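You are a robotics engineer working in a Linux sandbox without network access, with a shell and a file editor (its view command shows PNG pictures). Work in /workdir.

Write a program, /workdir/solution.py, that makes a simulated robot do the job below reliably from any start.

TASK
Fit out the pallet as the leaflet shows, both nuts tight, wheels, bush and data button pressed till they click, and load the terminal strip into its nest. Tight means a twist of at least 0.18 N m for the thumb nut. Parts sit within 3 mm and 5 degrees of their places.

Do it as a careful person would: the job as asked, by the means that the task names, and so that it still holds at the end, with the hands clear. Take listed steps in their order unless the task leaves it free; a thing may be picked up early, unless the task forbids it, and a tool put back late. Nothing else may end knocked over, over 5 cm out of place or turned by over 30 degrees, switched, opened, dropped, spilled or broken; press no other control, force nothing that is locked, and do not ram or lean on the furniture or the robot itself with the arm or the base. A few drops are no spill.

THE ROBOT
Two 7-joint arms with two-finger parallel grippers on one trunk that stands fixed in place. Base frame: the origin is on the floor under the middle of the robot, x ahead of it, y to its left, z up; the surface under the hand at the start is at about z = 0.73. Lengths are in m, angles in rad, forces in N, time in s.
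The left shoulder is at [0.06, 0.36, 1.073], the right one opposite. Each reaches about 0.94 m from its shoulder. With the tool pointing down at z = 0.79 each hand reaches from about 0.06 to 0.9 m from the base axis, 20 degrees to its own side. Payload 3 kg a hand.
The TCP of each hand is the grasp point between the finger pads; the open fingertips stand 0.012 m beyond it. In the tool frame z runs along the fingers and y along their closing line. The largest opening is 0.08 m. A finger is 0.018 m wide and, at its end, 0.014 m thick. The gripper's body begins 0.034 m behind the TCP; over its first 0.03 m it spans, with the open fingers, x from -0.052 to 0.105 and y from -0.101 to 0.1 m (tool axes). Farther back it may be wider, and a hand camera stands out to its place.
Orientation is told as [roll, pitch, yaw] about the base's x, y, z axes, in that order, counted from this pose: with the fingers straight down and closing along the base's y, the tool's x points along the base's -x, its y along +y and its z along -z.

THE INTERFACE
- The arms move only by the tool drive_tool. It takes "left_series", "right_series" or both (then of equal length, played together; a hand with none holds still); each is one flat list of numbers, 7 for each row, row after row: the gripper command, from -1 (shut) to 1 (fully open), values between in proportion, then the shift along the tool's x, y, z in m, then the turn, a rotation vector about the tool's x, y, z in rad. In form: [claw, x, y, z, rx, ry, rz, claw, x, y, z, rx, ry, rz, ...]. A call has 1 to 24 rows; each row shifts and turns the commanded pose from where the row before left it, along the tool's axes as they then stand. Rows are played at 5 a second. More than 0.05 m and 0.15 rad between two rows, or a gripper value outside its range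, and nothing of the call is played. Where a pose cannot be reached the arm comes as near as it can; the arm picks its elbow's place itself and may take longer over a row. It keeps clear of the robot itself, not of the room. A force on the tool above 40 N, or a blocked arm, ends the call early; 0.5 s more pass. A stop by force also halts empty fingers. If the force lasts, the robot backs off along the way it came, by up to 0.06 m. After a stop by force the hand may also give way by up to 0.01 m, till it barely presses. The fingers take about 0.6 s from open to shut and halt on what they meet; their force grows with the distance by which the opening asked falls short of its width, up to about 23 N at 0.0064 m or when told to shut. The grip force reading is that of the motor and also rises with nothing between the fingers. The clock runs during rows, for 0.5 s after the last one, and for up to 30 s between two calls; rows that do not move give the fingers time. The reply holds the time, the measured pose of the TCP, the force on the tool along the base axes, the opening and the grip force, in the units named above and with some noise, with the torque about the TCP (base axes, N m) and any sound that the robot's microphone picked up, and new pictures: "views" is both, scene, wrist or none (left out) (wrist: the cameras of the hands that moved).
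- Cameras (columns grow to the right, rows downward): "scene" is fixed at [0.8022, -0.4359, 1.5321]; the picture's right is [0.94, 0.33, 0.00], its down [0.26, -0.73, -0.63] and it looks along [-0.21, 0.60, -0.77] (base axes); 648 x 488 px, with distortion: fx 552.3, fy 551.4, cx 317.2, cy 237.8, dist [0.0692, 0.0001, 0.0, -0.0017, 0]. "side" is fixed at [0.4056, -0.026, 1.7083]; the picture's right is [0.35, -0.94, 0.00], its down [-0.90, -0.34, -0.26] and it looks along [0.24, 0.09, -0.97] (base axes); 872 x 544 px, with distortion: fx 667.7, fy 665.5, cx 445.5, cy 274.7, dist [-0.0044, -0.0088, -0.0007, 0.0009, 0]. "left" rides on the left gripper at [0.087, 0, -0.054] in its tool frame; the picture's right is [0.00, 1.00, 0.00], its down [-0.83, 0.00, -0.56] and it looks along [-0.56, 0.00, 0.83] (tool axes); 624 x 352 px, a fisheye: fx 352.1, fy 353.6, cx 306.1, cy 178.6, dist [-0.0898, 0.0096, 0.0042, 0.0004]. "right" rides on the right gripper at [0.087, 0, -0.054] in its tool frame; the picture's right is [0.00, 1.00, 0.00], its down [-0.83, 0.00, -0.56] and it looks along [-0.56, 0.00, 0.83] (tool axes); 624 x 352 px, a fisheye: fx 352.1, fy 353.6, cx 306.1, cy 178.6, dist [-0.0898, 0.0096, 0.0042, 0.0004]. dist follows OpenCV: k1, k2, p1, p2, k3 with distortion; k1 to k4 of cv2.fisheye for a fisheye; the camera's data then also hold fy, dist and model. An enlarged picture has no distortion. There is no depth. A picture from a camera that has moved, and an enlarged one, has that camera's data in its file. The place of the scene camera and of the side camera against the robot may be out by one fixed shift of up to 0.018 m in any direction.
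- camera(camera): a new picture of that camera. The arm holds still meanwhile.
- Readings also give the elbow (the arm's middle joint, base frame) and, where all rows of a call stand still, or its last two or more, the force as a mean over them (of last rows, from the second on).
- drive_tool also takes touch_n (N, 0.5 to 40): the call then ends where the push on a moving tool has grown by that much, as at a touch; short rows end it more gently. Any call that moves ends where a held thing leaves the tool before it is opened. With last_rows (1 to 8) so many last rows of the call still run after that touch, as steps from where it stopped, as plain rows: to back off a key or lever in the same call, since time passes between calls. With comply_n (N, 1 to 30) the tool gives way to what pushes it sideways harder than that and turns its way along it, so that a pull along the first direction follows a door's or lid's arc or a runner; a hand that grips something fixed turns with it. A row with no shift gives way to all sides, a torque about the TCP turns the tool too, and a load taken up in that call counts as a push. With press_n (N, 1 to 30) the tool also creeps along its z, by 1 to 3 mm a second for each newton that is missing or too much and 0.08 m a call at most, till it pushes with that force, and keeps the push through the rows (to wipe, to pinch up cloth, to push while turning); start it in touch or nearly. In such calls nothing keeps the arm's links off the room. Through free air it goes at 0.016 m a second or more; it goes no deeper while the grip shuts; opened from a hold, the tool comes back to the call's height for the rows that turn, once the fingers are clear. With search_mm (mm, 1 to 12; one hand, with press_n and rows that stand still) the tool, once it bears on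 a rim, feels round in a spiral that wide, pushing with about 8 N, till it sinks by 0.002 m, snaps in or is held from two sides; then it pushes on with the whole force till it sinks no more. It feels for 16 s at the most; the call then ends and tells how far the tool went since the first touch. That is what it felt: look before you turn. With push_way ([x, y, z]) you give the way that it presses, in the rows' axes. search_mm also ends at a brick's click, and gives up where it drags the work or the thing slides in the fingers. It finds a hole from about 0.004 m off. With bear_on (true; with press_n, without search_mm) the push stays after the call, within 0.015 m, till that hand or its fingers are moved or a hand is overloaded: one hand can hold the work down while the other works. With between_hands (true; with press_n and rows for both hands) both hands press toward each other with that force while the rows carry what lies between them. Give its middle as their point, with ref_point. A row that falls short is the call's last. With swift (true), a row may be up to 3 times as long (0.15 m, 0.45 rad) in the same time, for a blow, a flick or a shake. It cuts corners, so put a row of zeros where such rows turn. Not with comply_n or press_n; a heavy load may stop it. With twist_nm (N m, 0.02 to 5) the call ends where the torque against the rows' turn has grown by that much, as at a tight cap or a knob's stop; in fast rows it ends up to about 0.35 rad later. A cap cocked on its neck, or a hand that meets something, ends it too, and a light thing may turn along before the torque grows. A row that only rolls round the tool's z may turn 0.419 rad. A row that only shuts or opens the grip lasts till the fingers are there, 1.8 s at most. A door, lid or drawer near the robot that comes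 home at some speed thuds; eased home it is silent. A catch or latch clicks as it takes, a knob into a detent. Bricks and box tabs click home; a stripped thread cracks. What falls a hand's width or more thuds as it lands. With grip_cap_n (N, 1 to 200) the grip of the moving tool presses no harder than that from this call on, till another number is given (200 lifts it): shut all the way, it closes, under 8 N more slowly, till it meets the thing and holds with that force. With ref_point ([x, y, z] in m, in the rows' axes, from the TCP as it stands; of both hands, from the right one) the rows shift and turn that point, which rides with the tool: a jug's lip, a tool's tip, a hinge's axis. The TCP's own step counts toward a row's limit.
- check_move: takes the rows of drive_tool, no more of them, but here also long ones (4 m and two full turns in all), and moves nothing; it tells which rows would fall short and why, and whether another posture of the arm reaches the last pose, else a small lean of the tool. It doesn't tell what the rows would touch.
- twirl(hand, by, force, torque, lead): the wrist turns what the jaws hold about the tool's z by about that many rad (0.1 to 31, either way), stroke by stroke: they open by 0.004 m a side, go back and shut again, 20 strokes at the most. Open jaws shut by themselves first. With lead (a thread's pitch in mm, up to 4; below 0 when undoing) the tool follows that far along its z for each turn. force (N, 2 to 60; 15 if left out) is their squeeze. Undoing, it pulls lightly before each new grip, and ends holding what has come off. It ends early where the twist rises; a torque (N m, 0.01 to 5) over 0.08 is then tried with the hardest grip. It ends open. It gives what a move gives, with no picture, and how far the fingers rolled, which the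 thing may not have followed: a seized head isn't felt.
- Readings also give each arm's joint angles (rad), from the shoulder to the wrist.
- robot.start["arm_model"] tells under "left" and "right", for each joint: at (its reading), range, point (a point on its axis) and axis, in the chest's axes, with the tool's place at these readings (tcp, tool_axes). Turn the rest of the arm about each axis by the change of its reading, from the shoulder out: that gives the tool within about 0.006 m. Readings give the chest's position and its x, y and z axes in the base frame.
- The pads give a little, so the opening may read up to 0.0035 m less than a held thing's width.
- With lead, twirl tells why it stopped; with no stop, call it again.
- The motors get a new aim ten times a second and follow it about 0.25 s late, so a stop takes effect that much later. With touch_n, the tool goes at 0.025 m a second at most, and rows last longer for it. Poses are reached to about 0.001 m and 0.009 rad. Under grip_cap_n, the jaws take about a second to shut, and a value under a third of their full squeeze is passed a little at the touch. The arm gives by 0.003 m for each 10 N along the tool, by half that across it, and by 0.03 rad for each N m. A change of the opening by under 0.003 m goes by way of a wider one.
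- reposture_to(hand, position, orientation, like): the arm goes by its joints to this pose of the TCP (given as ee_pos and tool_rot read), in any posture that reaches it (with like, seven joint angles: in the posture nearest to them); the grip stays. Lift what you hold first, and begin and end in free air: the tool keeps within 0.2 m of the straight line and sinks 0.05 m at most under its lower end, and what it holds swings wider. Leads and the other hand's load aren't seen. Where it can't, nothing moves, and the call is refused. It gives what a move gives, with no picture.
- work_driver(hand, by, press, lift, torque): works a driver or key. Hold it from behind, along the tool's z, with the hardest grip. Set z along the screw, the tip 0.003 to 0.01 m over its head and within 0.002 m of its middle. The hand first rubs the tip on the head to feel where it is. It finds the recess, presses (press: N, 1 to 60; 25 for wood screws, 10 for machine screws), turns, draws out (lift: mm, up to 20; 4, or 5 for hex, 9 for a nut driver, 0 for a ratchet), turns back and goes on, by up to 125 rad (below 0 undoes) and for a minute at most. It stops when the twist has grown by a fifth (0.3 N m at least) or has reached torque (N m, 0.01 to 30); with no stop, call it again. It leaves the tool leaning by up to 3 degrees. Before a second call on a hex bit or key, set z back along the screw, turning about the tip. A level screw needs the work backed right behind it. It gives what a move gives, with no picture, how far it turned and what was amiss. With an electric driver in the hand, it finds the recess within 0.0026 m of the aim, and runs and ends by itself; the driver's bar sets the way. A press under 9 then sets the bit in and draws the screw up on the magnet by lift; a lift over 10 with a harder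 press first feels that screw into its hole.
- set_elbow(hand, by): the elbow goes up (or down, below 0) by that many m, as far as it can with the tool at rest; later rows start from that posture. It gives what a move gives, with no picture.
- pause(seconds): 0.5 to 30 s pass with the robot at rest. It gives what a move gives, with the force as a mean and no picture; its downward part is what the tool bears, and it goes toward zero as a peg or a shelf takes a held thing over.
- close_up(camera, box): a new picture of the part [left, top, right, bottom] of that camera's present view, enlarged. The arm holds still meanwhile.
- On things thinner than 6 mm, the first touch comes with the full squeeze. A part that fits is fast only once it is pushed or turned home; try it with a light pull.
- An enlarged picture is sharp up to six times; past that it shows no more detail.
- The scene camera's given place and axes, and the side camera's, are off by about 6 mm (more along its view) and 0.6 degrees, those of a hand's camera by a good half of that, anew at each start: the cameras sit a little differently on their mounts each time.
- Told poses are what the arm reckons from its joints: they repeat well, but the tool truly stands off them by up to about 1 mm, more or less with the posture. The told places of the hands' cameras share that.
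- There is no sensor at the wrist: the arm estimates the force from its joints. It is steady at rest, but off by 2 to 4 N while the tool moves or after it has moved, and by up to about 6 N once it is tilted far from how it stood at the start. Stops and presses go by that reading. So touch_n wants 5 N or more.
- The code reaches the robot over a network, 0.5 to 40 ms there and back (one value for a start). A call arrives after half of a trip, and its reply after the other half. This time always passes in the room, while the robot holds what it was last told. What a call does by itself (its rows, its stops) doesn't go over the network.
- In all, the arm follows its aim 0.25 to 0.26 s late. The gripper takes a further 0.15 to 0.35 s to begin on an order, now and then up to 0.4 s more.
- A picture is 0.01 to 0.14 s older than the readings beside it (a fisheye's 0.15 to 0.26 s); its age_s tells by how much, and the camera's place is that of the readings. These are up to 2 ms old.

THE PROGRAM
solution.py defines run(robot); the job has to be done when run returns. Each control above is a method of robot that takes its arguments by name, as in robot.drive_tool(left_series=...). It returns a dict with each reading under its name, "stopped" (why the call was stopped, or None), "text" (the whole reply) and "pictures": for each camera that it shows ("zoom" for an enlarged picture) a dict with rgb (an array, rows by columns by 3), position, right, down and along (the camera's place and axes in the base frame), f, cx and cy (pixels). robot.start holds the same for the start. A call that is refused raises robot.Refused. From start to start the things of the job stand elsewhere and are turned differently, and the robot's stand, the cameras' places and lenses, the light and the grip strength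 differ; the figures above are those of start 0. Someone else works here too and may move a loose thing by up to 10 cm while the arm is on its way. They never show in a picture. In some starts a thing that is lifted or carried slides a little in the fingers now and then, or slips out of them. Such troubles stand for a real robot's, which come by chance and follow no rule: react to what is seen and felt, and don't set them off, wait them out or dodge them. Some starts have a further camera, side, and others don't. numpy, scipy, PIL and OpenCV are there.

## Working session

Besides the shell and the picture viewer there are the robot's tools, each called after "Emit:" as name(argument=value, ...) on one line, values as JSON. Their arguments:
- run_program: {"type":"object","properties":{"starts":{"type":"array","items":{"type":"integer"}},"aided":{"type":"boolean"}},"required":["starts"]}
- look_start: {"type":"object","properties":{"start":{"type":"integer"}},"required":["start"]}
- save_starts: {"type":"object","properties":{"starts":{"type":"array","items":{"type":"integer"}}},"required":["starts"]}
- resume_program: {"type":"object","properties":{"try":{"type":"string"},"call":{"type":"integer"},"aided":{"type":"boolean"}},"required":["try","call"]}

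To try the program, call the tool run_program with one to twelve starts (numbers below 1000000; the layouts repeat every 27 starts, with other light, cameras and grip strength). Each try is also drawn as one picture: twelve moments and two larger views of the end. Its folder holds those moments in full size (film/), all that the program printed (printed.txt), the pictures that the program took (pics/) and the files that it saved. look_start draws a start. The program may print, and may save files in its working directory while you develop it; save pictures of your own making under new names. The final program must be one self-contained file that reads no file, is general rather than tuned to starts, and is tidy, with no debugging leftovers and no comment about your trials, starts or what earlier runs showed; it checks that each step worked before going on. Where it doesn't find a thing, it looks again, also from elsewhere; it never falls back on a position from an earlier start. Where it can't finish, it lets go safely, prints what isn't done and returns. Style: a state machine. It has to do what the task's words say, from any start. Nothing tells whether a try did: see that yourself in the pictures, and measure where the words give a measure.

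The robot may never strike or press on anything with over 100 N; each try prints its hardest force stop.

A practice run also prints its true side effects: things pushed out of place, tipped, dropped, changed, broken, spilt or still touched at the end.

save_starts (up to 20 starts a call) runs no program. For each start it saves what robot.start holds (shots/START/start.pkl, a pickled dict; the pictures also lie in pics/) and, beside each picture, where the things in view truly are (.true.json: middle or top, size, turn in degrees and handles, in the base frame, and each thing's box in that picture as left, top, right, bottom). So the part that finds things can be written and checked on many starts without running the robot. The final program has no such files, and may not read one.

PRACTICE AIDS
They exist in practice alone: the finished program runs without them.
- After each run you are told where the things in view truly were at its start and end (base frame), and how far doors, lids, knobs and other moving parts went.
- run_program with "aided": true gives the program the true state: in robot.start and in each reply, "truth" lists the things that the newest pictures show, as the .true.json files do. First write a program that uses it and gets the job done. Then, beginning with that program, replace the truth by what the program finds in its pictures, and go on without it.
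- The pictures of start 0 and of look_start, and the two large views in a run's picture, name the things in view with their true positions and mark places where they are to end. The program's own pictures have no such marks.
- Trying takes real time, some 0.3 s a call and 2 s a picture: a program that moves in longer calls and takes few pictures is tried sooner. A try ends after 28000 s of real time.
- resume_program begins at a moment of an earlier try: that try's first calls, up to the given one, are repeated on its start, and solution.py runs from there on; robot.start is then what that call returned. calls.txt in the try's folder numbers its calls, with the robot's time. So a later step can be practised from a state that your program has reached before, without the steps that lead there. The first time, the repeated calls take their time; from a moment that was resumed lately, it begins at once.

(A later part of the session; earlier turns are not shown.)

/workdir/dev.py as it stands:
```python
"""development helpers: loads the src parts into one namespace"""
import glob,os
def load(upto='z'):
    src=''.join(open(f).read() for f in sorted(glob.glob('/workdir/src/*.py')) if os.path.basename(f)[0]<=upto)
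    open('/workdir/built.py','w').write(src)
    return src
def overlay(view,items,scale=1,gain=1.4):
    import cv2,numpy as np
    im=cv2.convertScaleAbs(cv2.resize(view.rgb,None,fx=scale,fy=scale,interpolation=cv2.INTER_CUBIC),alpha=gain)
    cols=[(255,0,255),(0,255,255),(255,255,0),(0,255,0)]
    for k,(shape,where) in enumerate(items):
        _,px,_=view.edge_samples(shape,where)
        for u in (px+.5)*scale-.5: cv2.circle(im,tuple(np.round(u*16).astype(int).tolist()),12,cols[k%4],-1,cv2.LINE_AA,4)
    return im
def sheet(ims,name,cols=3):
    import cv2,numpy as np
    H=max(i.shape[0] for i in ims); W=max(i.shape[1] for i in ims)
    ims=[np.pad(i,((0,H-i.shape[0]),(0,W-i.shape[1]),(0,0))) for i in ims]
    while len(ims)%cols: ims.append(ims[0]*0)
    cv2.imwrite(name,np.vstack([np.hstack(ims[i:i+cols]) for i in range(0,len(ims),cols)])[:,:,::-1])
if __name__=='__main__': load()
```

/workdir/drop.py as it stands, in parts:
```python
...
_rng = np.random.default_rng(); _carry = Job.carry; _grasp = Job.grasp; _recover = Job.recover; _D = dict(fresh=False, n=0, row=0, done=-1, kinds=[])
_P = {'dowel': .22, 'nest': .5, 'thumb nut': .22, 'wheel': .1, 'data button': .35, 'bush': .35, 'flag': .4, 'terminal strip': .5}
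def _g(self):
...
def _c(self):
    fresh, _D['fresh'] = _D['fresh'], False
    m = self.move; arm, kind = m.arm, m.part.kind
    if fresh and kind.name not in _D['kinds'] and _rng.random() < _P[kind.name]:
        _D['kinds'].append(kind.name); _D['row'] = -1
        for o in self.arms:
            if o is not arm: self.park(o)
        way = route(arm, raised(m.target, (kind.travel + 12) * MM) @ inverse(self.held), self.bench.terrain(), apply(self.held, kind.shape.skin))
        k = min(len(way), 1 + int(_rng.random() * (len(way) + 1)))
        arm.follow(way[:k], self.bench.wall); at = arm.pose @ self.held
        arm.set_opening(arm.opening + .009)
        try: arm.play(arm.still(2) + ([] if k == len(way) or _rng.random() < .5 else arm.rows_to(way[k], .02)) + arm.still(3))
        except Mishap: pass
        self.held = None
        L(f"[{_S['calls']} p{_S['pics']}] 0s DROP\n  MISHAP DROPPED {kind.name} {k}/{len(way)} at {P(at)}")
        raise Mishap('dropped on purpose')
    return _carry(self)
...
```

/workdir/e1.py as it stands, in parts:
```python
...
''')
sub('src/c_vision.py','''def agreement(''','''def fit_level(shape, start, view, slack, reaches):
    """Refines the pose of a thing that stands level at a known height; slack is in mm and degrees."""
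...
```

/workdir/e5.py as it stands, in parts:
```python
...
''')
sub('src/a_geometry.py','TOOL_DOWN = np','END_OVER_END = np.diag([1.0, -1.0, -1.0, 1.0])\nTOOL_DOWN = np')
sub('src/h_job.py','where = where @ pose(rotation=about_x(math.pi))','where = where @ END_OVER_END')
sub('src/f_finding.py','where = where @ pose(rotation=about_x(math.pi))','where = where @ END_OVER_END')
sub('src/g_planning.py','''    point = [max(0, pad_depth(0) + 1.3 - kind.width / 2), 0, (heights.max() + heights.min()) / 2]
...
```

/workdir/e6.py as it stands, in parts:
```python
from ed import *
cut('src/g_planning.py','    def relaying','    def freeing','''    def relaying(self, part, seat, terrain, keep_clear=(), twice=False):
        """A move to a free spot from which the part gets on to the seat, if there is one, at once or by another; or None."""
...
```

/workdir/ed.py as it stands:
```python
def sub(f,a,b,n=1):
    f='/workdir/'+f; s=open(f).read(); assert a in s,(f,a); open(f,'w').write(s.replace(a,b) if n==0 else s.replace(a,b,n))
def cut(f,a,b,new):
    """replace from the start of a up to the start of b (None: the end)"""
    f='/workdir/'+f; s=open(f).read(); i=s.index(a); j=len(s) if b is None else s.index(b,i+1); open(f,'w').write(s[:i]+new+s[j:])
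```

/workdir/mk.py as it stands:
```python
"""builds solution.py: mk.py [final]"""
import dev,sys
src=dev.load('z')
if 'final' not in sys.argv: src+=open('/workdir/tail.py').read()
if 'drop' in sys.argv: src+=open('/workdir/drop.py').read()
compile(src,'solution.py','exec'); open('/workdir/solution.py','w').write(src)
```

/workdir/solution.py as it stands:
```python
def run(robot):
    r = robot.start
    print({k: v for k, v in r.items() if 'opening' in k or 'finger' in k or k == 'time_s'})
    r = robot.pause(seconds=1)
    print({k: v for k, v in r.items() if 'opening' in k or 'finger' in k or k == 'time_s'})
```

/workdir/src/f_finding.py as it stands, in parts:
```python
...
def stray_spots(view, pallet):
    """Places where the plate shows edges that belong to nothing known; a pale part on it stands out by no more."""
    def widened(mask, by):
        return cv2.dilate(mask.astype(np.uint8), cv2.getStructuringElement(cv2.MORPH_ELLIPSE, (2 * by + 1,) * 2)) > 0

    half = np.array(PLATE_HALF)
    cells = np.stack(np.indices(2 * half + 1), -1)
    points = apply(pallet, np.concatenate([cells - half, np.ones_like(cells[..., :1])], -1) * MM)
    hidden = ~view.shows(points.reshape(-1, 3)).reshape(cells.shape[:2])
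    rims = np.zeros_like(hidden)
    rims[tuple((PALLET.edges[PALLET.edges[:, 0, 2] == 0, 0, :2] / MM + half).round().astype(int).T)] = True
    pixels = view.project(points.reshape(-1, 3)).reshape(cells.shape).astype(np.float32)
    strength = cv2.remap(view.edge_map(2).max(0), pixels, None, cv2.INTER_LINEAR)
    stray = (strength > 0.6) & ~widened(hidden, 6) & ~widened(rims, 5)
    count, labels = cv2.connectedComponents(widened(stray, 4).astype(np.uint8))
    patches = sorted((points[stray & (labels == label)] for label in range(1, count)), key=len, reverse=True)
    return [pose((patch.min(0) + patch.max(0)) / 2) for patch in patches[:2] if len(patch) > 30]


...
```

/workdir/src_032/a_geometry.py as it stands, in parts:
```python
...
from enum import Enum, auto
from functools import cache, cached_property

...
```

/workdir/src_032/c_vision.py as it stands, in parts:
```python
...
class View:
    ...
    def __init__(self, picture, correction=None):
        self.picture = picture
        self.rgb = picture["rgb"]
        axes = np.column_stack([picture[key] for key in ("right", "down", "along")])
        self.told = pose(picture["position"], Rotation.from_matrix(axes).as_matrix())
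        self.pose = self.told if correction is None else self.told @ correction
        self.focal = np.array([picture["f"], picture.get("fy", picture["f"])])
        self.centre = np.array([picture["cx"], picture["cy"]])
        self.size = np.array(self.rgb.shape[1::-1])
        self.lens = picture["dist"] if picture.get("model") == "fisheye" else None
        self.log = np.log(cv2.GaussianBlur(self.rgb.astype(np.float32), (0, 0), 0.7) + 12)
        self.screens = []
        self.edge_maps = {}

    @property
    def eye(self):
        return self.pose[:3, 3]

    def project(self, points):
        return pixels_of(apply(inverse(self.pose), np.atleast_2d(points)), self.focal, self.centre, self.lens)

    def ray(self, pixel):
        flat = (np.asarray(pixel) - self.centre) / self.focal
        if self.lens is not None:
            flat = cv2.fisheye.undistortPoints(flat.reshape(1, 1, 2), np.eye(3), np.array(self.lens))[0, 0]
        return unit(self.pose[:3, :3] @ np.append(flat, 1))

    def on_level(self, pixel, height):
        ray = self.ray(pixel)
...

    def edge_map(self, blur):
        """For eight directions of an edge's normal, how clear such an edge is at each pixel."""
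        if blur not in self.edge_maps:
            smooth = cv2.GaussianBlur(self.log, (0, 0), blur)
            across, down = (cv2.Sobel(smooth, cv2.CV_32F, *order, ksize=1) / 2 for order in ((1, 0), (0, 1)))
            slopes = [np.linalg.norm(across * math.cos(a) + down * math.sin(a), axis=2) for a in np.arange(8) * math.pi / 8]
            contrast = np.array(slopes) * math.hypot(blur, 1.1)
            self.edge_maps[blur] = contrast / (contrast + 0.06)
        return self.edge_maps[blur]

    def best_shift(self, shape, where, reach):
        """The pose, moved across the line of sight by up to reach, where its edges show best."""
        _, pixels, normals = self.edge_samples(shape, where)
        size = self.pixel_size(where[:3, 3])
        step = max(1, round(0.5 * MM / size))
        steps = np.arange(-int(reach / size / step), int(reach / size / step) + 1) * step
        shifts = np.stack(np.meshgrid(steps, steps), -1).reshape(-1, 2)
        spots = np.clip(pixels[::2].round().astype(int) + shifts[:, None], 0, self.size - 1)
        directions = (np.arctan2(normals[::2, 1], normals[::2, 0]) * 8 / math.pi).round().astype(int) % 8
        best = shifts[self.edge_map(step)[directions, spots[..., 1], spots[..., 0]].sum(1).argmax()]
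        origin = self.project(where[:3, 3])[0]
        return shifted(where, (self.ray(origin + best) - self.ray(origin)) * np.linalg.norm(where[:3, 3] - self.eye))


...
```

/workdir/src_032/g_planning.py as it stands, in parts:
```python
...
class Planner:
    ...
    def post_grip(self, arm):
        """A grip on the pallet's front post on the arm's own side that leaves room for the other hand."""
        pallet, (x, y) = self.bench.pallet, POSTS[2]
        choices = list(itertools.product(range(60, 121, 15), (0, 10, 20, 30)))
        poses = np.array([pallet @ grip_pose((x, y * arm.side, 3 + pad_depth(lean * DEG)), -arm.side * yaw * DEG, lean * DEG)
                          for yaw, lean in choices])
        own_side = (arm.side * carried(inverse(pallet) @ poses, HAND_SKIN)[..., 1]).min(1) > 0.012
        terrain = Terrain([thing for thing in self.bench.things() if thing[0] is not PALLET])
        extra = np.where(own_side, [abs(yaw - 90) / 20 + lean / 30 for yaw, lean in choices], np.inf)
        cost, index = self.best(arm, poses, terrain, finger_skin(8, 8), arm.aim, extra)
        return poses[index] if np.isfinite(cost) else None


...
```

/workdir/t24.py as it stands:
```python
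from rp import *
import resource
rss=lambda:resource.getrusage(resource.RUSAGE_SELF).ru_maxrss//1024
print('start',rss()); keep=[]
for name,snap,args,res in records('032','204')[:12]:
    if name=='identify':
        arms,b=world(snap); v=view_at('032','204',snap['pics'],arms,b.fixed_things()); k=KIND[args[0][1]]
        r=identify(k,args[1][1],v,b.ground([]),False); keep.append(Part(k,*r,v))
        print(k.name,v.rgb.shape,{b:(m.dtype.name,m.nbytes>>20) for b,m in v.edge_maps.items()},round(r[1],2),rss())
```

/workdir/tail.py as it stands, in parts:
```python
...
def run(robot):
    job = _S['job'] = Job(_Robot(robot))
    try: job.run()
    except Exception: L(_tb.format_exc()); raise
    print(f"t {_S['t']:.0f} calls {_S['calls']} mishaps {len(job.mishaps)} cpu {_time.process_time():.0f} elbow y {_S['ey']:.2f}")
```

```bash
cd /workdir && head -22 src/a_geometry.py && python - <<'E'
from ed import *
cut('src/c_vision.py','    def edge_map(self, blur):','    def best_shift','''    @lru_cache(maxsize=2)
    def edge_map(self, blur):
        """For eight directions of an edge's normal, how clear such an edge is at each pixel."""
        smooth = cv2.GaussianBlur(self.log, (0, 0), blur)
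        across, down = (cv2.Sobel(smooth, cv2.CV_32F, *order, ksize=1) / 2 for order in ((1, 0), (0, 1)))
        slopes = [np.linalg.norm(across * math.cos(a) + down * math.sin(a), axis=2) for a in np.arange(8) * math.pi / 8]
        contrast = np.array(slopes) * math.hypot(blur, 1.1)
        return contrast / (contrast + 0.06)

''')
sub('src/c_vision.py','        self.edge_maps = {}\n','')
sub('src/a_geometry.py','cache, cached_property','cache, cached_property, lru_cache')
sub('src/g_planning.py','(x, y * arm.side, 3 + pad_depth','(x, y * arm.side, 4.5 + pad_depth')
sub('t24.py',"{b:(m.dtype.name,m.nbytes>>20) for b,m in v.edge_maps.items()},","")
sub('tail.py',"""cpu {_time.process_time():.0f} elbow y""","""cpu {_time.process_time():.0f} MB {__import__('resource').getrusage(0).ru_maxrss >> 10} elbow y""")
sub('drop.py',"""k = min(len(way), 1 + int(_rng.random() * (len(way) + 1)))""","""k = min(len(way), 1 + int(_rng.random() * (len(way) + 1))) if _rng.random() < .4 else max(1, len(way) - int(_rng.choice([0, 1, 1, 2, 2, 3])))""")
sub('drop.py',"""_P = {'dowel': .22, 'nest': .5, 'thumb nut': .22, 'wheel': .1, 'data button': .35, 'bush': .35, 'flag': .4, 'terminal strip': .5}""","""_P = {'dowel': .2, 'nest': .6, 'thumb nut': .12, 'wheel': .25, 'data button': .25, 'bush': .25, 'flag': .25, 'terminal strip': .4}""")
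E
grep -n "\.picture" src/*.py | head; OMP_NUM_THREADS=1 python t24.py
```

```text
import itertools
import math
import re
from dataclasses import dataclass
from enum import Enum, auto
from functools import cache, cached_property

import cv2
import numpy as np
from scipy.ndimage import gaussian_filter1d
from scipy.optimize import linear_sum_assignment
from scipy.spatial.transform import Rotation

MM = 0.001
DEG = math.pi / 180
UP = np.array([0.0, 0.0, 1.0])
HANDS = ("left", "right")


# ---------------------------------------------------------------- rigid poses

def turn(vector):
src/c_vision.py:9:        self.picture = picture
start 99
nest (624, 624, 3) 0.96 203
terminal strip (624, 624, 3) 0.89 224
thumb nut (624, 624, 3) 0.96 248
bush (624, 624, 3) 0.66 248
wheel (624, 624, 3) 0.98 260
wheel (624, 624, 3) 0.98 260
wheel (624, 624, 3) 0.95 271
wheel (624, 624, 3) 0.96 283
thumb nut (624, 624, 3) 0.88 283
data button (624, 624, 3) 0.81 283
bush (624, 624, 3) 0.84 294
```

```bash
cd /workdir && grep -n "\.picture\b" *.py | head -5; python - <<'E'
from ed import *
cut('src/c_vision.py','    @lru_cache(maxsize=2)\n    def edge_map','    def best_shift','''    @lru_cache(maxsize=2)
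    def edge_map(self, blur):
        """For eight directions of an edge's normal, how clear such an edge is at each pixel."""
        smooth = cv2.GaussianBlur(self.log, (0, 0), blur)
        across, down = (cv2.Sobel(smooth, cv2.CV_32F, *order, ksize=1) / 2 for order in ((1, 0), (0, 1)))
        slopes = (np.linalg.norm(across * math.cos(a) + down * math.sin(a), axis=2) for a in np.arange(8) * math.pi / 8)
        return np.array([np.float16(slope / (slope + 0.06 / math.hypot(blur, 1.1))) for slope in slopes])

''')
sub('src/c_vision.py',"        self.log = np.log(cv2.GaussianBlur(self.rgb.astype(np.float32), (0, 0), 0.7) + 12)\n","")
sub('src/c_vision.py',"        self.picture = picture\n","")
sub('src/c_vision.py','''    @property
    def eye(self):''','''    @property
    @lru_cache(maxsize=3)
    def log(self):
        return np.log(cv2.GaussianBlur(self.rgb.astype(np.float32), (0, 0), 0.7) + 12)

    @property
    def eye(self):''')
sub('src/c_vision.py',"spots[..., 0]].sum(1).argmax()","spots[..., 0]].sum(1, np.float32).argmax()")
sub('src/f_finding.py',"view.edge_map(2).max(0)","np.float32(view.edge_map(2).max(0))")
E
grep -n "edge_map" src/*.py; time OMP_NUM_THREADS=1 python t24.py
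```

```text
built.py:378:        self.picture = picture
sol_024.py:350:        self.picture = picture
src/c_vision.py:90:    def edge_map(self, blur):
src/c_vision.py:106:        best = shifts[self.edge_map(step)[directions, spots[..., 1], spots[..., 0]].sum(1, np.float32).argmax()]
src/f_finding.py:107:    strength = cv2.remap(np.float32(view.edge_map(2).max(0)), pixels, None, cv2.INTER_LINEAR)
start 100
nest (624, 624, 3) 0.96 160
terminal strip (624, 624, 3) 0.89 171
thumb nut (624, 624, 3) 0.96 182
bush (624, 624, 3) 0.66 182
wheel (624, 624, 3) 0.98 182
wheel (624, 624, 3) 0.98 184
wheel (624, 624, 3) 0.95 188
wheel (624, 624, 3) 0.96 188
thumb nut (624, 624, 3) 0.88 188
data button (624, 624, 3) 0.81 190
bush (624, 624, 3) 0.84 193
real	0m13.061s
user	0m12.898s
sys	0m0.160s
```

```bash
cd /workdir && python mk.py drop
```

```text
(no output)
```

Emit:
run_program(starts=[300,301,302,303,304,305,306,307,309,313,314,317], aided=true)

```text
start 300: the program ran to its end; ended at 305 s after 245 calls; force stops 0; side effects: none; picture: runs/034_start300/film.png
truly, at the start (base frame, m): steel dowel middle [0.68, 0.195, 0.758], turned -90.0 degrees; steel dowel middle [0.745, 0.195, 0.758], turned -90.0 degrees; nest block middle [0.812, 0.244, 0.748], turned 100.0 degrees; sensor flag middle [0.75, -0.08, 0.757], turned -90.0 degrees; terminal strip middle [0.826, -0.183, 0.748], turned -111.0 degrees; corner wheel middle [0.701, 0.407, 0.736], turned -126.0 degrees; corner wheel middle [0.807, 0.431, 0.736], turned -109.0 degrees; corner wheel middle [0.6, 0.193, 0.736], turned 31.0 degrees; corner wheel middle [0.596, 0.331, 0.736], turned -162.0 degrees; thumb nut middle [0.638, 0.101, 0.747], turned 84.0 degrees; thumb nut middle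 [0.874, -0.292, 0.738], turned -113.0 degrees; index bush middle [0.668, -0.003, 0.75], turned -107.0 degrees; data button middle [0.749, -0.268, 0.74], turned 115.0 degrees; blue hose plug middle [0.732, -0.374, 0.747], turned -112.0 degrees; red hose plug middle [0.777, -0.374, 0.747], turned -112.0 degrees; pallet kit board middle [0.75, 0.06, 0.741], turned -90.0 degrees
truly, at the end (base frame, m): steel dowel middle [0.768, 0.09, 0.766], turned -90.0 degrees; steel dowel middle [0.744, 0.115, 0.762], turned -89.0 degrees; nest block middle [0.812, 0.244, 0.748], turned 100.0 degrees; sensor flag middle [0.75, -0.08, 0.757], turned -90.0 degrees; terminal strip middle [0.826, -0.183, 0.748], turned -111.0 degrees; corner wheel middle [0.701, 0.407, 0.736], turned -126.0 degrees; corner wheel middle [0.807, 0.431, 0.736], turned -109.0 degrees; corner wheel middle [0.6, 0.193, 0.736], turned 31.0 degrees; corner wheel middle [0.596, 0.331, 0.736], turned -162.0 degrees; thumb nut middle [0.638, 0.101, 0.747], turned 84.0 degrees; thumb nut middle [0.874, -0.292, 0.738], turned -113.0 degrees; index bush middle [0.642, -0.025, 0.75], turned -105.0 degrees; data button middle [0.749, -0.268, 0.74], turned 115.0 degrees; blue hose plug middle [0.732, -0.374, 0.747], turned -112.0 degrees
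CARRY: the left arm was stopped in row 10 (left hand): the held thing left the tool; the commanded pose is now the measured one
CHOOSE: there is no way to go on with the dowel
CHOOSE: there is no way to go on with the dowel
CHOOSE: there is no way to go on with the dowel
Not done: dowel, nest, thumb nut, thumb nut, wheel, wheel, wheel, wheel, data button, bush, flag, terminal strip
t 305 calls 245 mishaps 4 cpu 87 MB 253 elbow y 0.38

start 301: the program ran to its end; ended at 824 s after 537 calls; force stops 0; side effects: none; picture: runs/034_start301/film.png
truly, at the start (base frame, m): steel dowel middle [0.73, 0.195, 0.758], turned -90.0 degrees; steel dowel middle [0.795, 0.195, 0.758], turned -90.0 degrees; nest block middle [0.82, 0.296, 0.748], turned 98.0 degrees; sensor flag middle [0.8, -0.08, 0.757], turned -90.0 degrees; terminal strip middle [0.866, -0.148, 0.748], turned 144.0 degrees; corner wheel middle [0.679, 0.333, 0.746], turned 98.0 degrees; corner wheel middle [0.674, 0.379, 0.742], turned 146.0 degrees; corner wheel middle [0.694, 0.101, 0.746], turned 179.0 degrees; corner wheel middle [0.653, 0.149, 0.736], turned 178.0 degrees; thumb nut middle [0.85, -0.232, 0.747], turned -142.0 degrees; thumb nut middle [0.703, -0.205, 0.747], turned -142.0 degrees; index bush middle [0.656, -0.062, 0.74], turned 80.0 degrees; data button middle [0.755, -0.277, 0.74], turned 116.0 degrees; blue hose plug middle [0.782, -0.374, 0.747], turned -112.0 degrees; red hose plug middle [0.827, -0.374, 0.747], turned -112.0 degrees
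truly, at the end (base frame, m): steel dowel middle [0.768, 0.09, 0.766], turned -109.0 degrees; steel dowel middle [0.767, 0.03, 0.766], turned -87.0 degrees; nest block middle [0.749, 0.06, 0.766], turned -90.0 degrees; sensor flag middle [0.699, 0.085, 0.765], turned -91.0 degrees; terminal strip middle [0.743, 0.06, 0.776], turned -90.0 degrees; corner wheel middle [0.804, 0.128, 0.766], turned 35.0 degrees; corner wheel middle [0.696, 0.129, 0.766], turned -128.0 degrees; corner wheel middle [0.802, -0.01, 0.766], turned 163.0 degrees; corner wheel middle [0.694, -0.009, 0.766], turned 176.0 degrees; thumb nut middle [0.75, 0.122, 0.781], turned -178.0 degrees; thumb nut middle [0.748, -0.002, 0.781], turned -177.0 degrees; index bush middle [0.699, 0.034, 0.76], turned 61.0 degrees; data button middle [0.798, 0.059, 0.759], turned 145.0 degrees
CARRY: dropped on purpose
CARRY: dropped on purpose
The pallet is fitted out.
t 824 calls 537 mishaps 2 cpu 91 MB 242 elbow y 0.42

start 302: the program ran to its end; ended at 1508 s after 758 calls; force stops 0; side effects: none; picture: runs/034_start302/film.png
truly, at the start (base frame, m): steel dowel middle [0.68, 0.195, 0.758], turned -90.0 degrees; steel dowel middle [0.745, 0.195, 0.758], turned -90.0 degrees; nest block middle [0.812, 0.377, 0.747], turned 137.0 degrees; sensor flag middle [0.75, -0.08, 0.757], turned -90.0 degrees; terminal strip middle [0.821, -0.296, 0.738], turned 10.0 degrees; corner wheel middle [0.667, 0.275, 0.746], turned -115.0 degrees; corner wheel middle [0.638, 0.087, 0.746], turned -75.0 degrees; corner wheel middle [0.688, 0.142, 0.746], turned -35.0 degrees; corner wheel middle [0.714, 0.235, 0.746], turned 6.0 degrees; thumb nut middle [0.622, -0.215, 0.747], turned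 179.0 degrees; thumb nut middle [0.593, -0.02, 0.738], turned -174.0 degrees; index bush middle [0.816, -0.231, 0.75], turned 64.0 degrees; data button middle [0.708, -0.199, 0.75], turned 19.0 degrees; blue hose plug middle [0.732, -0.374, 0.747], turned -112.0 degrees; red hose plug middle [0.777, -0.374, 0.747], turned -112.0 degrees; pallet kit board middle [0.75, 0.06, 0.741], turned -90.0 degrees
truly, at the end (base frame, m): steel dowel middle [0.767, 0.03, 0.766], turned -89.0 degrees; steel dowel middle [0.768, 0.09, 0.766], turned -100.0 degrees; nest block middle [0.749, 0.061, 0.766], turned -90.0 degrees; sensor flag middle [0.7, 0.085, 0.765], turned -92.0 degrees; terminal strip middle [0.772, -0.028, 0.775], turned 71.0 degrees; corner wheel middle [0.694, -0.008, 0.766], turned -115.0 degrees; corner wheel middle [0.696, 0.13, 0.766], turned -75.0 degrees; corner wheel middle [0.802, -0.01, 0.766], turned -36.0 degrees; corner wheel middle [0.804, 0.128, 0.766], turned 90.0 degrees; thumb nut middle [0.749, -0.002, 0.781], turned 161.0 degrees; thumb nut middle [0.75, 0.122, 0.781], turned 131.0 degrees; index bush middle [0.7, 0.035, 0.76], turned 27.0 degrees; data button middle [0.798, 0.059, 0.759], turned 34.0 degrees; blue hose plug middle [0.732, -0.374, 0.747], turned -112.0 degrees
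CARRY: dropped on purpose
CARRY: the left arm was stopped in row 1 (left hand): the held thing left the tool; the commanded pose is now the measured one
CARRY: dropped on purpose
CARRY: the right arm was stopped in row 1 (right hand): the held thing left the tool; the commanded pose is now the measured one
CARRY: dropped on purpose
APPROACH: the terminal strip is not where it was
SURVEY: not found: terminal strip
SURVEY: not found: terminal strip
SURVEY: not found: terminal strip
Not done: terminal strip
t 1508 calls 758 mishaps 9 cpu 534 MB 303 elbow y 0.41

start 303: the program ran to its end; ended at 736 s after 491 calls; force stops 0; side effects: none; picture: runs/034_start303/film.png
truly, at the start (base frame, m): steel dowel middle [0.63, 0.295, 0.758], turned -90.0 degrees; steel dowel middle [0.695, 0.295, 0.758], turned -90.0 degrees; nest block middle [0.78, 0.365, 0.748], turned -90.0 degrees; sensor flag middle [0.7, 0.02, 0.757], turned -90.0 degrees; terminal strip middle [0.803, -0.11, 0.748], turned 24.0 degrees; corner wheel middle [0.6, 0.363, 0.746], turned -104.0 degrees; corner wheel middle [0.674, 0.337, 0.746], turned -156.0 degrees; corner wheel middle [0.551, 0.438, 0.736], turned -89.0 degrees; corner wheel middle [0.543, 0.347, 0.736], turned 173.0 degrees; thumb nut middle [0.614, 0.189, 0.747], turned -140.0 degrees; thumb nut middle [0.619, -0.012, 0.747], turned -34.0 degrees; index bush middle [0.771, -0.049, 0.75], turned 113.0 degrees; data button middle [0.658, -0.179, 0.74], turned 106.0 degrees; blue hose plug middle [0.682, -0.274, 0.747], turned -112.0 degrees; red hose plug middle [0.727, -0.274, 0.747], turned -112.0 degrees; pallet plate middle [0.74, 0.16, 0.763], turned -90.0 degrees
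truly, at the end (base frame, m): steel dowel middle [0.758, 0.13, 0.766], turned -90.0 degrees; steel dowel middle [0.758, 0.19, 0.766], turned -91.0 degrees; nest block middle [0.739, 0.16, 0.766], turned -90.0 degrees; sensor flag middle [0.69, 0.184, 0.765], turned -90.0 degrees; terminal strip middle [0.732, 0.161, 0.776], turned -90.0 degrees; corner wheel middle [0.793, 0.229, 0.766], turned -104.0 degrees; corner wheel middle [0.685, 0.091, 0.766], turned -146.0 degrees; corner wheel middle [0.793, 0.091, 0.766], turned -89.0 degrees; corner wheel middle [0.685, 0.229, 0.766], turned 153.0 degrees; thumb nut middle [0.739, 0.222, 0.781], turned -174.0 degrees; thumb nut middle [0.739, 0.098, 0.781], turned -64.0 degrees; index bush middle [0.69, 0.134, 0.76], turned 84.0 degrees; data button middle [0.788, 0.16, 0.759], turned 136.0 degrees; blue hose plug middle [0.682, -0.274, 0.747], turned -112.0 degrees; red hose plug middle [0.727, -0.274, 0.747], turned -112.0 degrees
CARRY: dropped on purpose
CARRY: the right arm was stopped in row 3 (right hand): the held thing left the tool; the commanded pose is now the measured one
The pallet is fitted out.
t 736 calls 491 mishaps 2 cpu 56 MB 222 elbow y 0.41

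start 304: the program ran to its end; ended at 931 s after 534 calls; force stops 0; side effects: none; picture: runs/034_start304/film.png
truly, at the start (base frame, m): steel dowel middle [0.63, 0.195, 0.758], turned -90.0 degrees; steel dowel middle [0.695, 0.195, 0.758], turned -90.0 degrees; nest block middle [0.78, 0.265, 0.748], turned -90.0 degrees; sensor flag middle [0.7, -0.08, 0.757], turned -90.0 degrees; terminal strip middle [0.617, -0.076, 0.748], turned -123.0 degrees; corner wheel middle [0.622, 0.07, 0.746], turned -43.0 degrees; corner wheel middle [0.564, 0.376, 0.742], turned -112.0 degrees; corner wheel middle [0.595, 0.19, 0.746], turned 39.0 degrees; corner wheel middle [0.689, 0.441, 0.736], turned -41.0 degrees; thumb nut middle [0.625, -0.294, 0.738], turned -150.0 degrees; thumb nut middle [0.596, 0.12, 0.747], turned 16.0 degrees; index bush middle [0.761, -0.249, 0.75], turned 13.0 degrees; data button middle [0.637, 0.021, 0.75], turned -152.0 degrees; blue hose plug middle [0.682, -0.374, 0.747], turned -112.0 degrees; red hose plug middle [0.727, -0.374, 0.747], turned -112.0 degrees; pallet kit board middle [0.7, 0.06, 0.741], turned -90.0 degrees
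truly, at the end (base frame, m): steel dowel middle [0.758, 0.09, 0.766], turned -103.0 degrees; steel dowel middle [0.758, 0.03, 0.766], turned -74.0 degrees; nest block middle [0.739, 0.06, 0.766], turned -90.0 degrees; sensor flag middle [0.7, -0.08, 0.757], turned -90.0 degrees; terminal strip middle [0.617, -0.076, 0.748], turned -123.0 degrees; corner wheel middle [0.686, 0.129, 0.766], turned -29.0 degrees; corner wheel middle [0.793, -0.009, 0.766], turned 105.0 degrees; corner wheel middle [0.794, 0.129, 0.766], turned 69.0 degrees; corner wheel middle [0.685, -0.009, 0.766], turned -36.0 degrees; thumb nut middle [0.739, -0.002, 0.781], turned -154.0 degrees; thumb nut middle [0.74, 0.122, 0.781], turned 0.0 degrees; index bush middle [0.761, -0.249, 0.75], turned 13.0 degrees; data button middle [0.788, 0.06, 0.759], turned -137.0 degrees; blue hose plug middle [0.682, -0.374, 0.747], turned -112.0 degrees; red hose plug middle [0.727, -0.374, 0.747], turned -112.0 degrees
CARRY: dropped on purpose
CARRY: the left arm was stopped in row 3 (left hand): the held thing left the tool; the commanded pose is now the measured one
CARRY: dropped on purpose
APPROACH: the bush is not where it was
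APPROACH: the bush is not where it was
APPROACH: the bush is not where it was
APPROACH: the bush is not where it was
Not done: bush, flag, terminal strip
t 931 calls 534 mishaps 7 cpu 215 MB 288 elbow y 0.40

start 305: the program ran to its end; ended at 832 s after 545 calls; force stops 0; side effects: none; picture: runs/034_start305/film.png
truly, at the start (base frame, m): steel dowel middle [0.68, 0.145, 0.758], turned -90.0 degrees; steel dowel middle [0.745, 0.145, 0.758], turned -90.0 degrees; nest block middle [0.836, 0.336, 0.746], turned -75.0 degrees; sensor flag middle [0.75, -0.13, 0.757], turned -90.0 degrees; terminal strip middle [0.699, -0.31, 0.746], turned 142.0 degrees; corner wheel middle [0.639, 0.118, 0.746], turned 10.0 degrees; corner wheel middle [0.628, 0.186, 0.746], turned 93.0 degrees; corner wheel middle [0.611, 0.246, 0.741], turned 78.0 degrees; corner wheel middle [0.851, 0.207, 0.746], turned 126.0 degrees; thumb nut middle [0.778, -0.16, 0.747], turned -90.0 degrees; thumb nut middle [0.809, -0.309, 0.742], turned -51.0 degrees; index bush middle [0.609, -0.022, 0.74], turned 160.0 degrees; data button middle [0.682, 0.003, 0.75], turned 44.0 degrees; blue hose plug middle [0.732, -0.424, 0.747], turned -112.0 degrees; red hose plug middle [0.777, -0.424, 0.747], turned -112.0 degrees; pallet kit board middle [0.75, 0.01, 0.741], turned -90.0 degrees
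truly, at the end (base frame, m): steel dowel middle [0.778, 0.042, 0.766], turned -123.0 degrees; steel dowel middle [0.778, -0.019, 0.766], turned -57.0 degrees; nest block middle [0.76, 0.012, 0.766], turned -90.0 degrees; sensor flag middle [0.71, 0.035, 0.765], turned -90.0 degrees; terminal strip middle [0.753, 0.012, 0.776], turned 90.0 degrees; corner wheel middle [0.705, 0.08, 0.766], turned 22.0 degrees; corner wheel middle [0.814, -0.058, 0.766], turned 78.0 degrees; corner wheel middle [0.706, -0.058, 0.766], turned 105.0 degrees; corner wheel middle [0.813, 0.08, 0.766], turned 125.0 degrees; thumb nut middle [0.76, -0.051, 0.781], turned -136.0 degrees; thumb nut middle [0.759, 0.073, 0.781], turned -19.0 degrees; index bush middle [0.711, -0.015, 0.76], turned 153.0 degrees; data button middle [0.809, 0.011, 0.759], turned 30.0 degrees; blue hose plug middle [0.732, -0.424, 0.747], turned -112.0 degrees
CARRY: dropped on purpose
CARRY: dropped on purpose
CARRY: dropped on purpose
The pallet is fitted out.
t 832 calls 545 mishaps 3 cpu 87 MB 223 elbow y 0.39

start 306: the program ran to its end; ended at 726 s after 486 calls; force stops 0; side effects: none; picture: runs/034_start306/film.png
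truly, at the start (base frame, m): steel dowel middle [0.68, 0.245, 0.758], turned -90.0 degrees; steel dowel middle [0.745, 0.245, 0.758], turned -90.0 degrees; nest block middle [0.885, 0.383, 0.747], turned -1.0 degrees; sensor flag middle [0.75, -0.03, 0.757], turned -90.0 degrees; terminal strip middle [0.625, 0.097, 0.748], turned -178.0 degrees; corner wheel middle [0.694, 0.427, 0.742], turned -8.0 degrees; corner wheel middle [0.623, 0.185, 0.746], turned 162.0 degrees; corner wheel middle [0.763, 0.495, 0.736], turned -142.0 degrees; corner wheel middle [0.617, 0.476, 0.736], turned -88.0 degrees; thumb nut middle [0.635, -0.178, 0.747], turned 29.0 degrees; thumb nut middle [0.828, -0.064, 0.747], turned -4.0 degrees; index bush middle [0.704, -0.235, 0.74], turned -27.0 degrees; data button middle [0.669, -0.023, 0.75], turned -107.0 degrees; pallet kit board middle [0.75, 0.11, 0.741], turned -90.0 degrees; pallet plate middle [0.79, 0.11, 0.763], turned -90.0 degrees; blue hose plug middle [0.732, -0.324, 0.747], turned -112.0 degrees
truly, at the end (base frame, m): steel dowel middle [0.787, 0.082, 0.766], turned -91.0 degrees; steel dowel middle [0.787, 0.142, 0.766], turned -90.0 degrees; nest block middle [0.769, 0.111, 0.766], turned -90.0 degrees; sensor flag middle [0.718, 0.135, 0.765], turned -90.0 degrees; terminal strip middle [0.762, 0.111, 0.776], turned 90.0 degrees; corner wheel middle [0.823, 0.043, 0.766], turned -118.0 degrees; corner wheel middle [0.822, 0.181, 0.766], turned 178.0 degrees; corner wheel middle [0.715, 0.042, 0.766], turned -156.0 degrees; corner wheel middle [0.714, 0.18, 0.766], turned -89.0 degrees; thumb nut middle [0.768, 0.173, 0.781], turned 29.0 degrees; thumb nut middle [0.769, 0.049, 0.781], turned -34.0 degrees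; index bush middle [0.72, 0.085, 0.76], turned -27.0 degrees; data button middle [0.818, 0.112, 0.759], turned -106.0 degrees; blue hose plug middle [0.732, -0.324, 0.747], turned -112.0 degrees
CARRY: dropped on purpose
CARRY: dropped on purpose
The pallet is fitted out.
t 726 calls 486 mishaps 2 cpu 66 MB 233 elbow y 0.40

start 307: the program ran to its end; ended at 995 s after 617 calls; force stops 0; side effects: none; picture: runs/034_start307/film.png
truly, at the start (base frame, m): steel dowel middle [0.63, 0.145, 0.758], turned -90.0 degrees; steel dowel middle [0.695, 0.145, 0.758], turned -90.0 degrees; nest block middle [0.8, 0.285, 0.748], turned 175.0 degrees; sensor flag middle [0.7, -0.13, 0.757], turned -90.0 degrees; terminal strip middle [0.674, -0.333, 0.738], turned -175.0 degrees; corner wheel middle [0.653, 0.232, 0.746], turned -173.0 degrees; corner wheel middle [0.641, 0.182, 0.746], turned -117.0 degrees; corner wheel middle [0.58, 0.239, 0.746], turned 115.0 degrees; corner wheel middle [0.6, 0.055, 0.746], turned 118.0 degrees; thumb nut middle [0.586, -0.256, 0.747], turned -127.0 degrees; thumb nut middle [0.797, -0.156, 0.747], turned -91.0 degrees; index bush middle [0.59, -0.026, 0.75], turned -77.0 degrees; data button middle [0.772, -0.322, 0.74], turned 180.0 degrees; pallet plate middle [0.74, 0.01, 0.763], turned -90.0 degrees; pallet kit board middle [0.7, 0.01, 0.741], turned -90.0 degrees; blue hose plug middle [0.682, -0.424, 0.747], turned -112.0 degrees
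truly, at the end (base frame, m): steel dowel middle [0.757, -0.02, 0.766], turned -100.0 degrees; steel dowel middle [0.758, 0.04, 0.766], turned -88.0 degrees; nest block middle [0.739, 0.011, 0.766], turned -90.0 degrees; sensor flag middle [0.688, 0.034, 0.765], turned -90.0 degrees; terminal strip middle [0.733, 0.01, 0.776], turned -90.0 degrees; corner wheel middle [0.794, 0.079, 0.766], turned 169.0 degrees; corner wheel middle [0.793, -0.059, 0.766], turned -148.0 degrees; corner wheel middle [0.686, 0.079, 0.766], turned 100.0 degrees; corner wheel middle [0.685, -0.059, 0.766], turned 103.0 degrees; thumb nut middle [0.739, -0.052, 0.781], turned -158.0 degrees; thumb nut middle [0.74, 0.072, 0.781], turned -121.0 degrees; index bush middle [0.69, -0.016, 0.76], turned 89.0 degrees; data button middle [0.788, 0.01, 0.759], turned 168.0 degrees; blue hose plug middle [0.682, -0.424, 0.747], turned -112.0 degrees; red hose plug middle [0.727, -0.424, 0.747], turned -112.0 degrees
CARRY: dropped on purpose
CARRY: dropped on purpose
CARRY: dropped on purpose
CARRY: dropped on purpose
CARRY: dropped on purpose
The pallet is fitted out.
t 995 calls 617 mishaps 5 cpu 135 MB 244 elbow y 0.39

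start 309: the program ran to its end; ended at 1074 s after 663 calls; force stops 0; side effects: none; picture: runs/034_start309/film.png
truly, at the start (base frame, m): steel dowel middle [0.63, 0.145, 0.758], turned -90.0 degrees; steel dowel middle [0.695, 0.145, 0.758], turned -90.0 degrees; nest block middle [0.78, 0.215, 0.748], turned -90.0 degrees; sensor flag middle [0.7, -0.13, 0.757], turned -90.0 degrees; terminal strip middle [0.81, -0.251, 0.748], turned -9.0 degrees; corner wheel middle [0.573, 0.27, 0.746], turned 171.0 degrees; corner wheel middle [0.646, 0.048, 0.746], turned 163.0 degrees; corner wheel middle [0.673, 0.404, 0.736], turned -2.0 degrees; corner wheel middle [0.733, 0.389, 0.736], turned -135.0 degrees; thumb nut middle [0.555, -0.19, 0.738], turned 97.0 degrees; thumb nut middle [0.561, -0.132, 0.741], turned -100.0 degrees; index bush middle [0.625, -0.267, 0.75], turned -16.0 degrees; data button middle [0.766, -0.141, 0.75], turned -9.0 degrees; pallet plate middle [0.74, 0.01, 0.763], turned -90.0 degrees; pallet kit board middle [0.7, 0.01, 0.741], turned -90.0 degrees
truly, at the end (base frame, m): steel dowel middle [0.758, -0.019, 0.766], turned -101.0 degrees; steel dowel middle [0.758, 0.041, 0.766], turned -104.0 degrees; nest block middle [0.74, 0.012, 0.766], turned -90.0 degrees; sensor flag middle [0.689, 0.035, 0.765], turned -90.0 degrees; terminal strip middle [0.55, -0.04, 0.743], turned -95.0 degrees; corner wheel middle [0.793, -0.059, 0.766], turned -180.0 degrees; corner wheel middle [0.685, -0.058, 0.766], turned 148.0 degrees; corner wheel middle [0.686, 0.08, 0.766], turned -2.0 degrees; corner wheel middle [0.794, 0.079, 0.766], turned -136.0 degrees; thumb nut middle [0.739, -0.051, 0.781], turned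 71.0 degrees; thumb nut middle [0.74, 0.073, 0.781], turned -90.0 degrees; index bush middle [0.69, -0.015, 0.76], turned -46.0 degrees; data button middle [0.789, 0.01, 0.759], turned -19.0 degrees; blue hose plug middle [0.682, -0.424, 0.747], turned -112.0 degrees; red hose plug middle [0.727, -0.424, 0.747], turned -112.0 degrees
CARRY: dropped on purpose
CARRY: the left arm was stopped in row 7 (left hand): the held thing left the tool; the commanded pose is now the measured one
CARRY: dropped on purpose
CARRY: dropped on purpose
CARRY: dropped on purpose
APPROACH: the terminal strip is not where it was
APPROACH: the terminal strip is not where it was
APPROACH: the terminal strip is not where it was
APPROACH: the terminal strip is not where it was
Not done: terminal strip
t 1074 calls 663 mishaps 9 cpu 218 MB 253 elbow y 0.39

start 313: the program ran to its end; ended at 387 s after 301 calls; force stops 0; side effects: none; picture: runs/034_start313/film.png
truly, at the start (base frame, m): steel dowel middle [0.68, 0.195, 0.758], turned -90.0 degrees; steel dowel middle [0.745, 0.195, 0.758], turned -90.0 degrees; nest block middle [0.83, 0.265, 0.748], turned -90.0 degrees; sensor flag middle [0.75, -0.08, 0.757], turned -90.0 degrees; terminal strip middle [0.724, -0.28, 0.738], turned -2.0 degrees; corner wheel middle [0.613, 0.262, 0.742], turned -52.0 degrees; corner wheel middle [0.731, 0.405, 0.736], turned 65.0 degrees; corner wheel middle [0.604, 0.339, 0.736], turned -31.0 degrees; corner wheel middle [0.683, 0.473, 0.736], turned 169.0 degrees; thumb nut middle [0.64, -0.089, 0.747], turned 101.0 degrees; thumb nut middle [0.612, 0.108, 0.742], turned 56.0 degrees; index bush middle [0.873, -0.219, 0.75], turned 126.0 degrees; data button middle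 [0.594, -0.192, 0.74], turned -85.0 degrees; blue hose plug middle [0.732, -0.374, 0.747], turned -112.0 degrees; red hose plug middle [0.777, -0.374, 0.747], turned -112.0 degrees; pallet kit board middle [0.75, 0.06, 0.741], turned -90.0 degrees
truly, at the end (base frame, m): steel dowel middle [0.724, 0.116, 0.762], turned -151.0 degrees; steel dowel middle [0.769, 0.09, 0.766], turned -90.0 degrees; nest block middle [0.83, 0.265, 0.748], turned -90.0 degrees; sensor flag middle [0.75, -0.08, 0.757], turned -90.0 degrees; terminal strip middle [0.724, -0.28, 0.738], turned -2.0 degrees; corner wheel middle [0.613, 0.262, 0.742], turned -51.0 degrees; corner wheel middle [0.731, 0.405, 0.736], turned 65.0 degrees; corner wheel middle [0.604, 0.339, 0.736], turned -31.0 degrees; corner wheel middle [0.683, 0.473, 0.736], turned 169.0 degrees; thumb nut middle [0.64, -0.089, 0.747], turned 101.0 degrees; thumb nut middle [0.612, 0.109, 0.742], turned 59.0 degrees; index bush middle [0.873, -0.219, 0.75], turned 126.0 degrees; data button middle [0.594, -0.192, 0.74], turned -85.0 degrees; blue hose plug middle [0.732, -0.374, 0.747], turned -112.0 degrees
CARRY: dropped on purpose
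CHOOSE: there is no way to go on with the dowel
CHOOSE: there is no way to go on with the dowel
CHOOSE: there is no way to go on with the dowel
CARRY: the left arm was stopped in row 3 (left hand): the held thing left the tool; the commanded pose is now the measured one
Not done: dowel, nest, thumb nut, thumb nut, wheel, wheel, wheel, wheel, data button, bush, flag, terminal strip
t 387 calls 301 mishaps 5 cpu 127 MB 250 elbow y 0.39

start 314: the program ran to its end; ended at 781 s after 523 calls; force stops 0; side effects: none; picture: runs/034_start314/film.png
truly, at the start (base frame, m): steel dowel middle [0.63, 0.145, 0.758], turned -90.0 degrees; steel dowel middle [0.695, 0.145, 0.758], turned -90.0 degrees; nest block middle [0.608, 0.015, 0.748], turned -74.0 degrees; sensor flag middle [0.7, -0.13, 0.757], turned -90.0 degrees; terminal strip middle [0.579, -0.288, 0.748], turned -173.0 degrees; corner wheel middle [0.884, 0.335, 0.736], turned -126.0 degrees; corner wheel middle [0.733, 0.409, 0.736], turned 169.0 degrees; corner wheel middle [0.799, 0.202, 0.746], turned -12.0 degrees; corner wheel middle [0.668, 0.384, 0.736], turned 162.0 degrees; thumb nut middle [0.572, -0.14, 0.747], turned 164.0 degrees; thumb nut middle [0.572, -0.205, 0.747], turned -149.0 degrees; index bush middle [0.73, -0.181, 0.75], turned -100.0 degrees; data button middle [0.783, -0.177, 0.75], turned -109.0 degrees; pallet kit board middle [0.7, 0.01, 0.741], turned -90.0 degrees; pallet plate middle [0.74, 0.01, 0.763], turned -90.0 degrees; blue hose plug middle [0.682, -0.424, 0.747], turned -112.0 degrees
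truly, at the end (base frame, m): steel dowel middle [0.758, -0.02, 0.766], turned -80.0 degrees; steel dowel middle [0.758, 0.04, 0.766], turned -102.0 degrees; nest block middle [0.74, 0.011, 0.766], turned -90.0 degrees; sensor flag middle [0.69, 0.034, 0.765], turned -90.0 degrees; terminal strip middle [0.733, 0.011, 0.776], turned -90.0 degrees; corner wheel middle [0.793, -0.059, 0.766], turned -126.0 degrees; corner wheel middle [0.685, -0.059, 0.766], turned 164.0 degrees; corner wheel middle [0.794, 0.079, 0.766], turned 17.0 degrees; corner wheel middle [0.686, 0.079, 0.766], turned 132.0 degrees; thumb nut middle [0.739, -0.052, 0.781], turned 133.0 degrees; thumb nut middle [0.74, 0.072, 0.781], turned 148.0 degrees; index bush middle [0.69, -0.016, 0.76], turned -116.0 degrees; data button middle [0.788, 0.01, 0.759], turned -109.0 degrees; blue hose plug middle [0.682, -0.424, 0.747], turned -112.0 degrees; red hose plug middle [0.727, -0.424, 0.747], turned -112.0 degrees
CARRY: dropped on purpose
CARRY: dropped on purpose
CARRY: dropped on purpose
The pallet is fitted out.
t 781 calls 523 mishaps 3 cpu 115 MB 229 elbow y 0.40

start 317: the program ran to its end; ended at 480 s after 347 calls; force stops 0; side effects: none; picture: runs/034_start317/film.png
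truly, at the start (base frame, m): steel dowel middle [0.68, 0.145, 0.758], turned -90.0 degrees; steel dowel middle [0.745, 0.145, 0.758], turned -90.0 degrees; nest block middle [0.83, 0.215, 0.748], turned -90.0 degrees; sensor flag middle [0.75, -0.13, 0.757], turned -90.0 degrees; terminal strip middle [0.781, -0.308, 0.747], turned -41.0 degrees; corner wheel middle [0.903, 0.364, 0.736], turned -173.0 degrees; corner wheel middle [0.657, 0.098, 0.746], turned 170.0 degrees; corner wheel middle [0.632, 0.183, 0.746], turned 66.0 degrees; corner wheel middle [0.684, 0.044, 0.746], turned -169.0 degrees; thumb nut middle [0.594, 0.074, 0.738], turned 58.0 degrees; thumb nut middle [0.769, -0.181, 0.747], turned 47.0 degrees; index bush middle [0.673, -0.349, 0.739], turned 152.0 degrees; data button middle [0.602, -0.227, 0.74], turned 151.0 degrees
truly, at the end (base frame, m): steel dowel middle [0.778, -0.021, 0.766], turned -75.0 degrees; steel dowel middle [0.768, 0.074, 0.776], turned -90.0 degrees; nest block middle [0.83, 0.215, 0.748], turned -90.0 degrees; sensor flag middle [0.75, -0.13, 0.757], turned -90.0 degrees; terminal strip middle [0.781, -0.308, 0.747], turned -41.0 degrees; corner wheel middle [0.903, 0.364, 0.736], turned -173.0 degrees; corner wheel middle [0.657, 0.098, 0.746], turned 170.0 degrees; corner wheel middle [0.632, 0.183, 0.746], turned 66.0 degrees; corner wheel middle [0.639, 0.038, 0.746], turned -168.0 degrees; thumb nut middle [0.594, 0.074, 0.738], turned 58.0 degrees; thumb nut middle [0.769, -0.181, 0.747], turned 47.0 degrees; index bush middle [0.673, -0.349, 0.739], turned 152.0 degrees; data button middle [0.602, -0.227, 0.74], turned 151.0 degrees; blue hose plug middle [0.732, -0.424, 0.747], turned -112.0 degrees
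CARRY: dropped on purpose
APPROACH: the looks at the dowel do not agree
CHOOSE: there is no way to go on with the dowel
CHOOSE: there is no way to go on with the dowel
CHOOSE: there is no way to go on with the dowel
CHOOSE: there is no way to go on with the dowel
Not done: dowel, nest, thumb nut, thumb nut, wheel, wheel, wheel, wheel, data button, bush, flag, terminal strip
t 480 calls 347 mishaps 6 cpu 183 MB 245 elbow y 0.40
```

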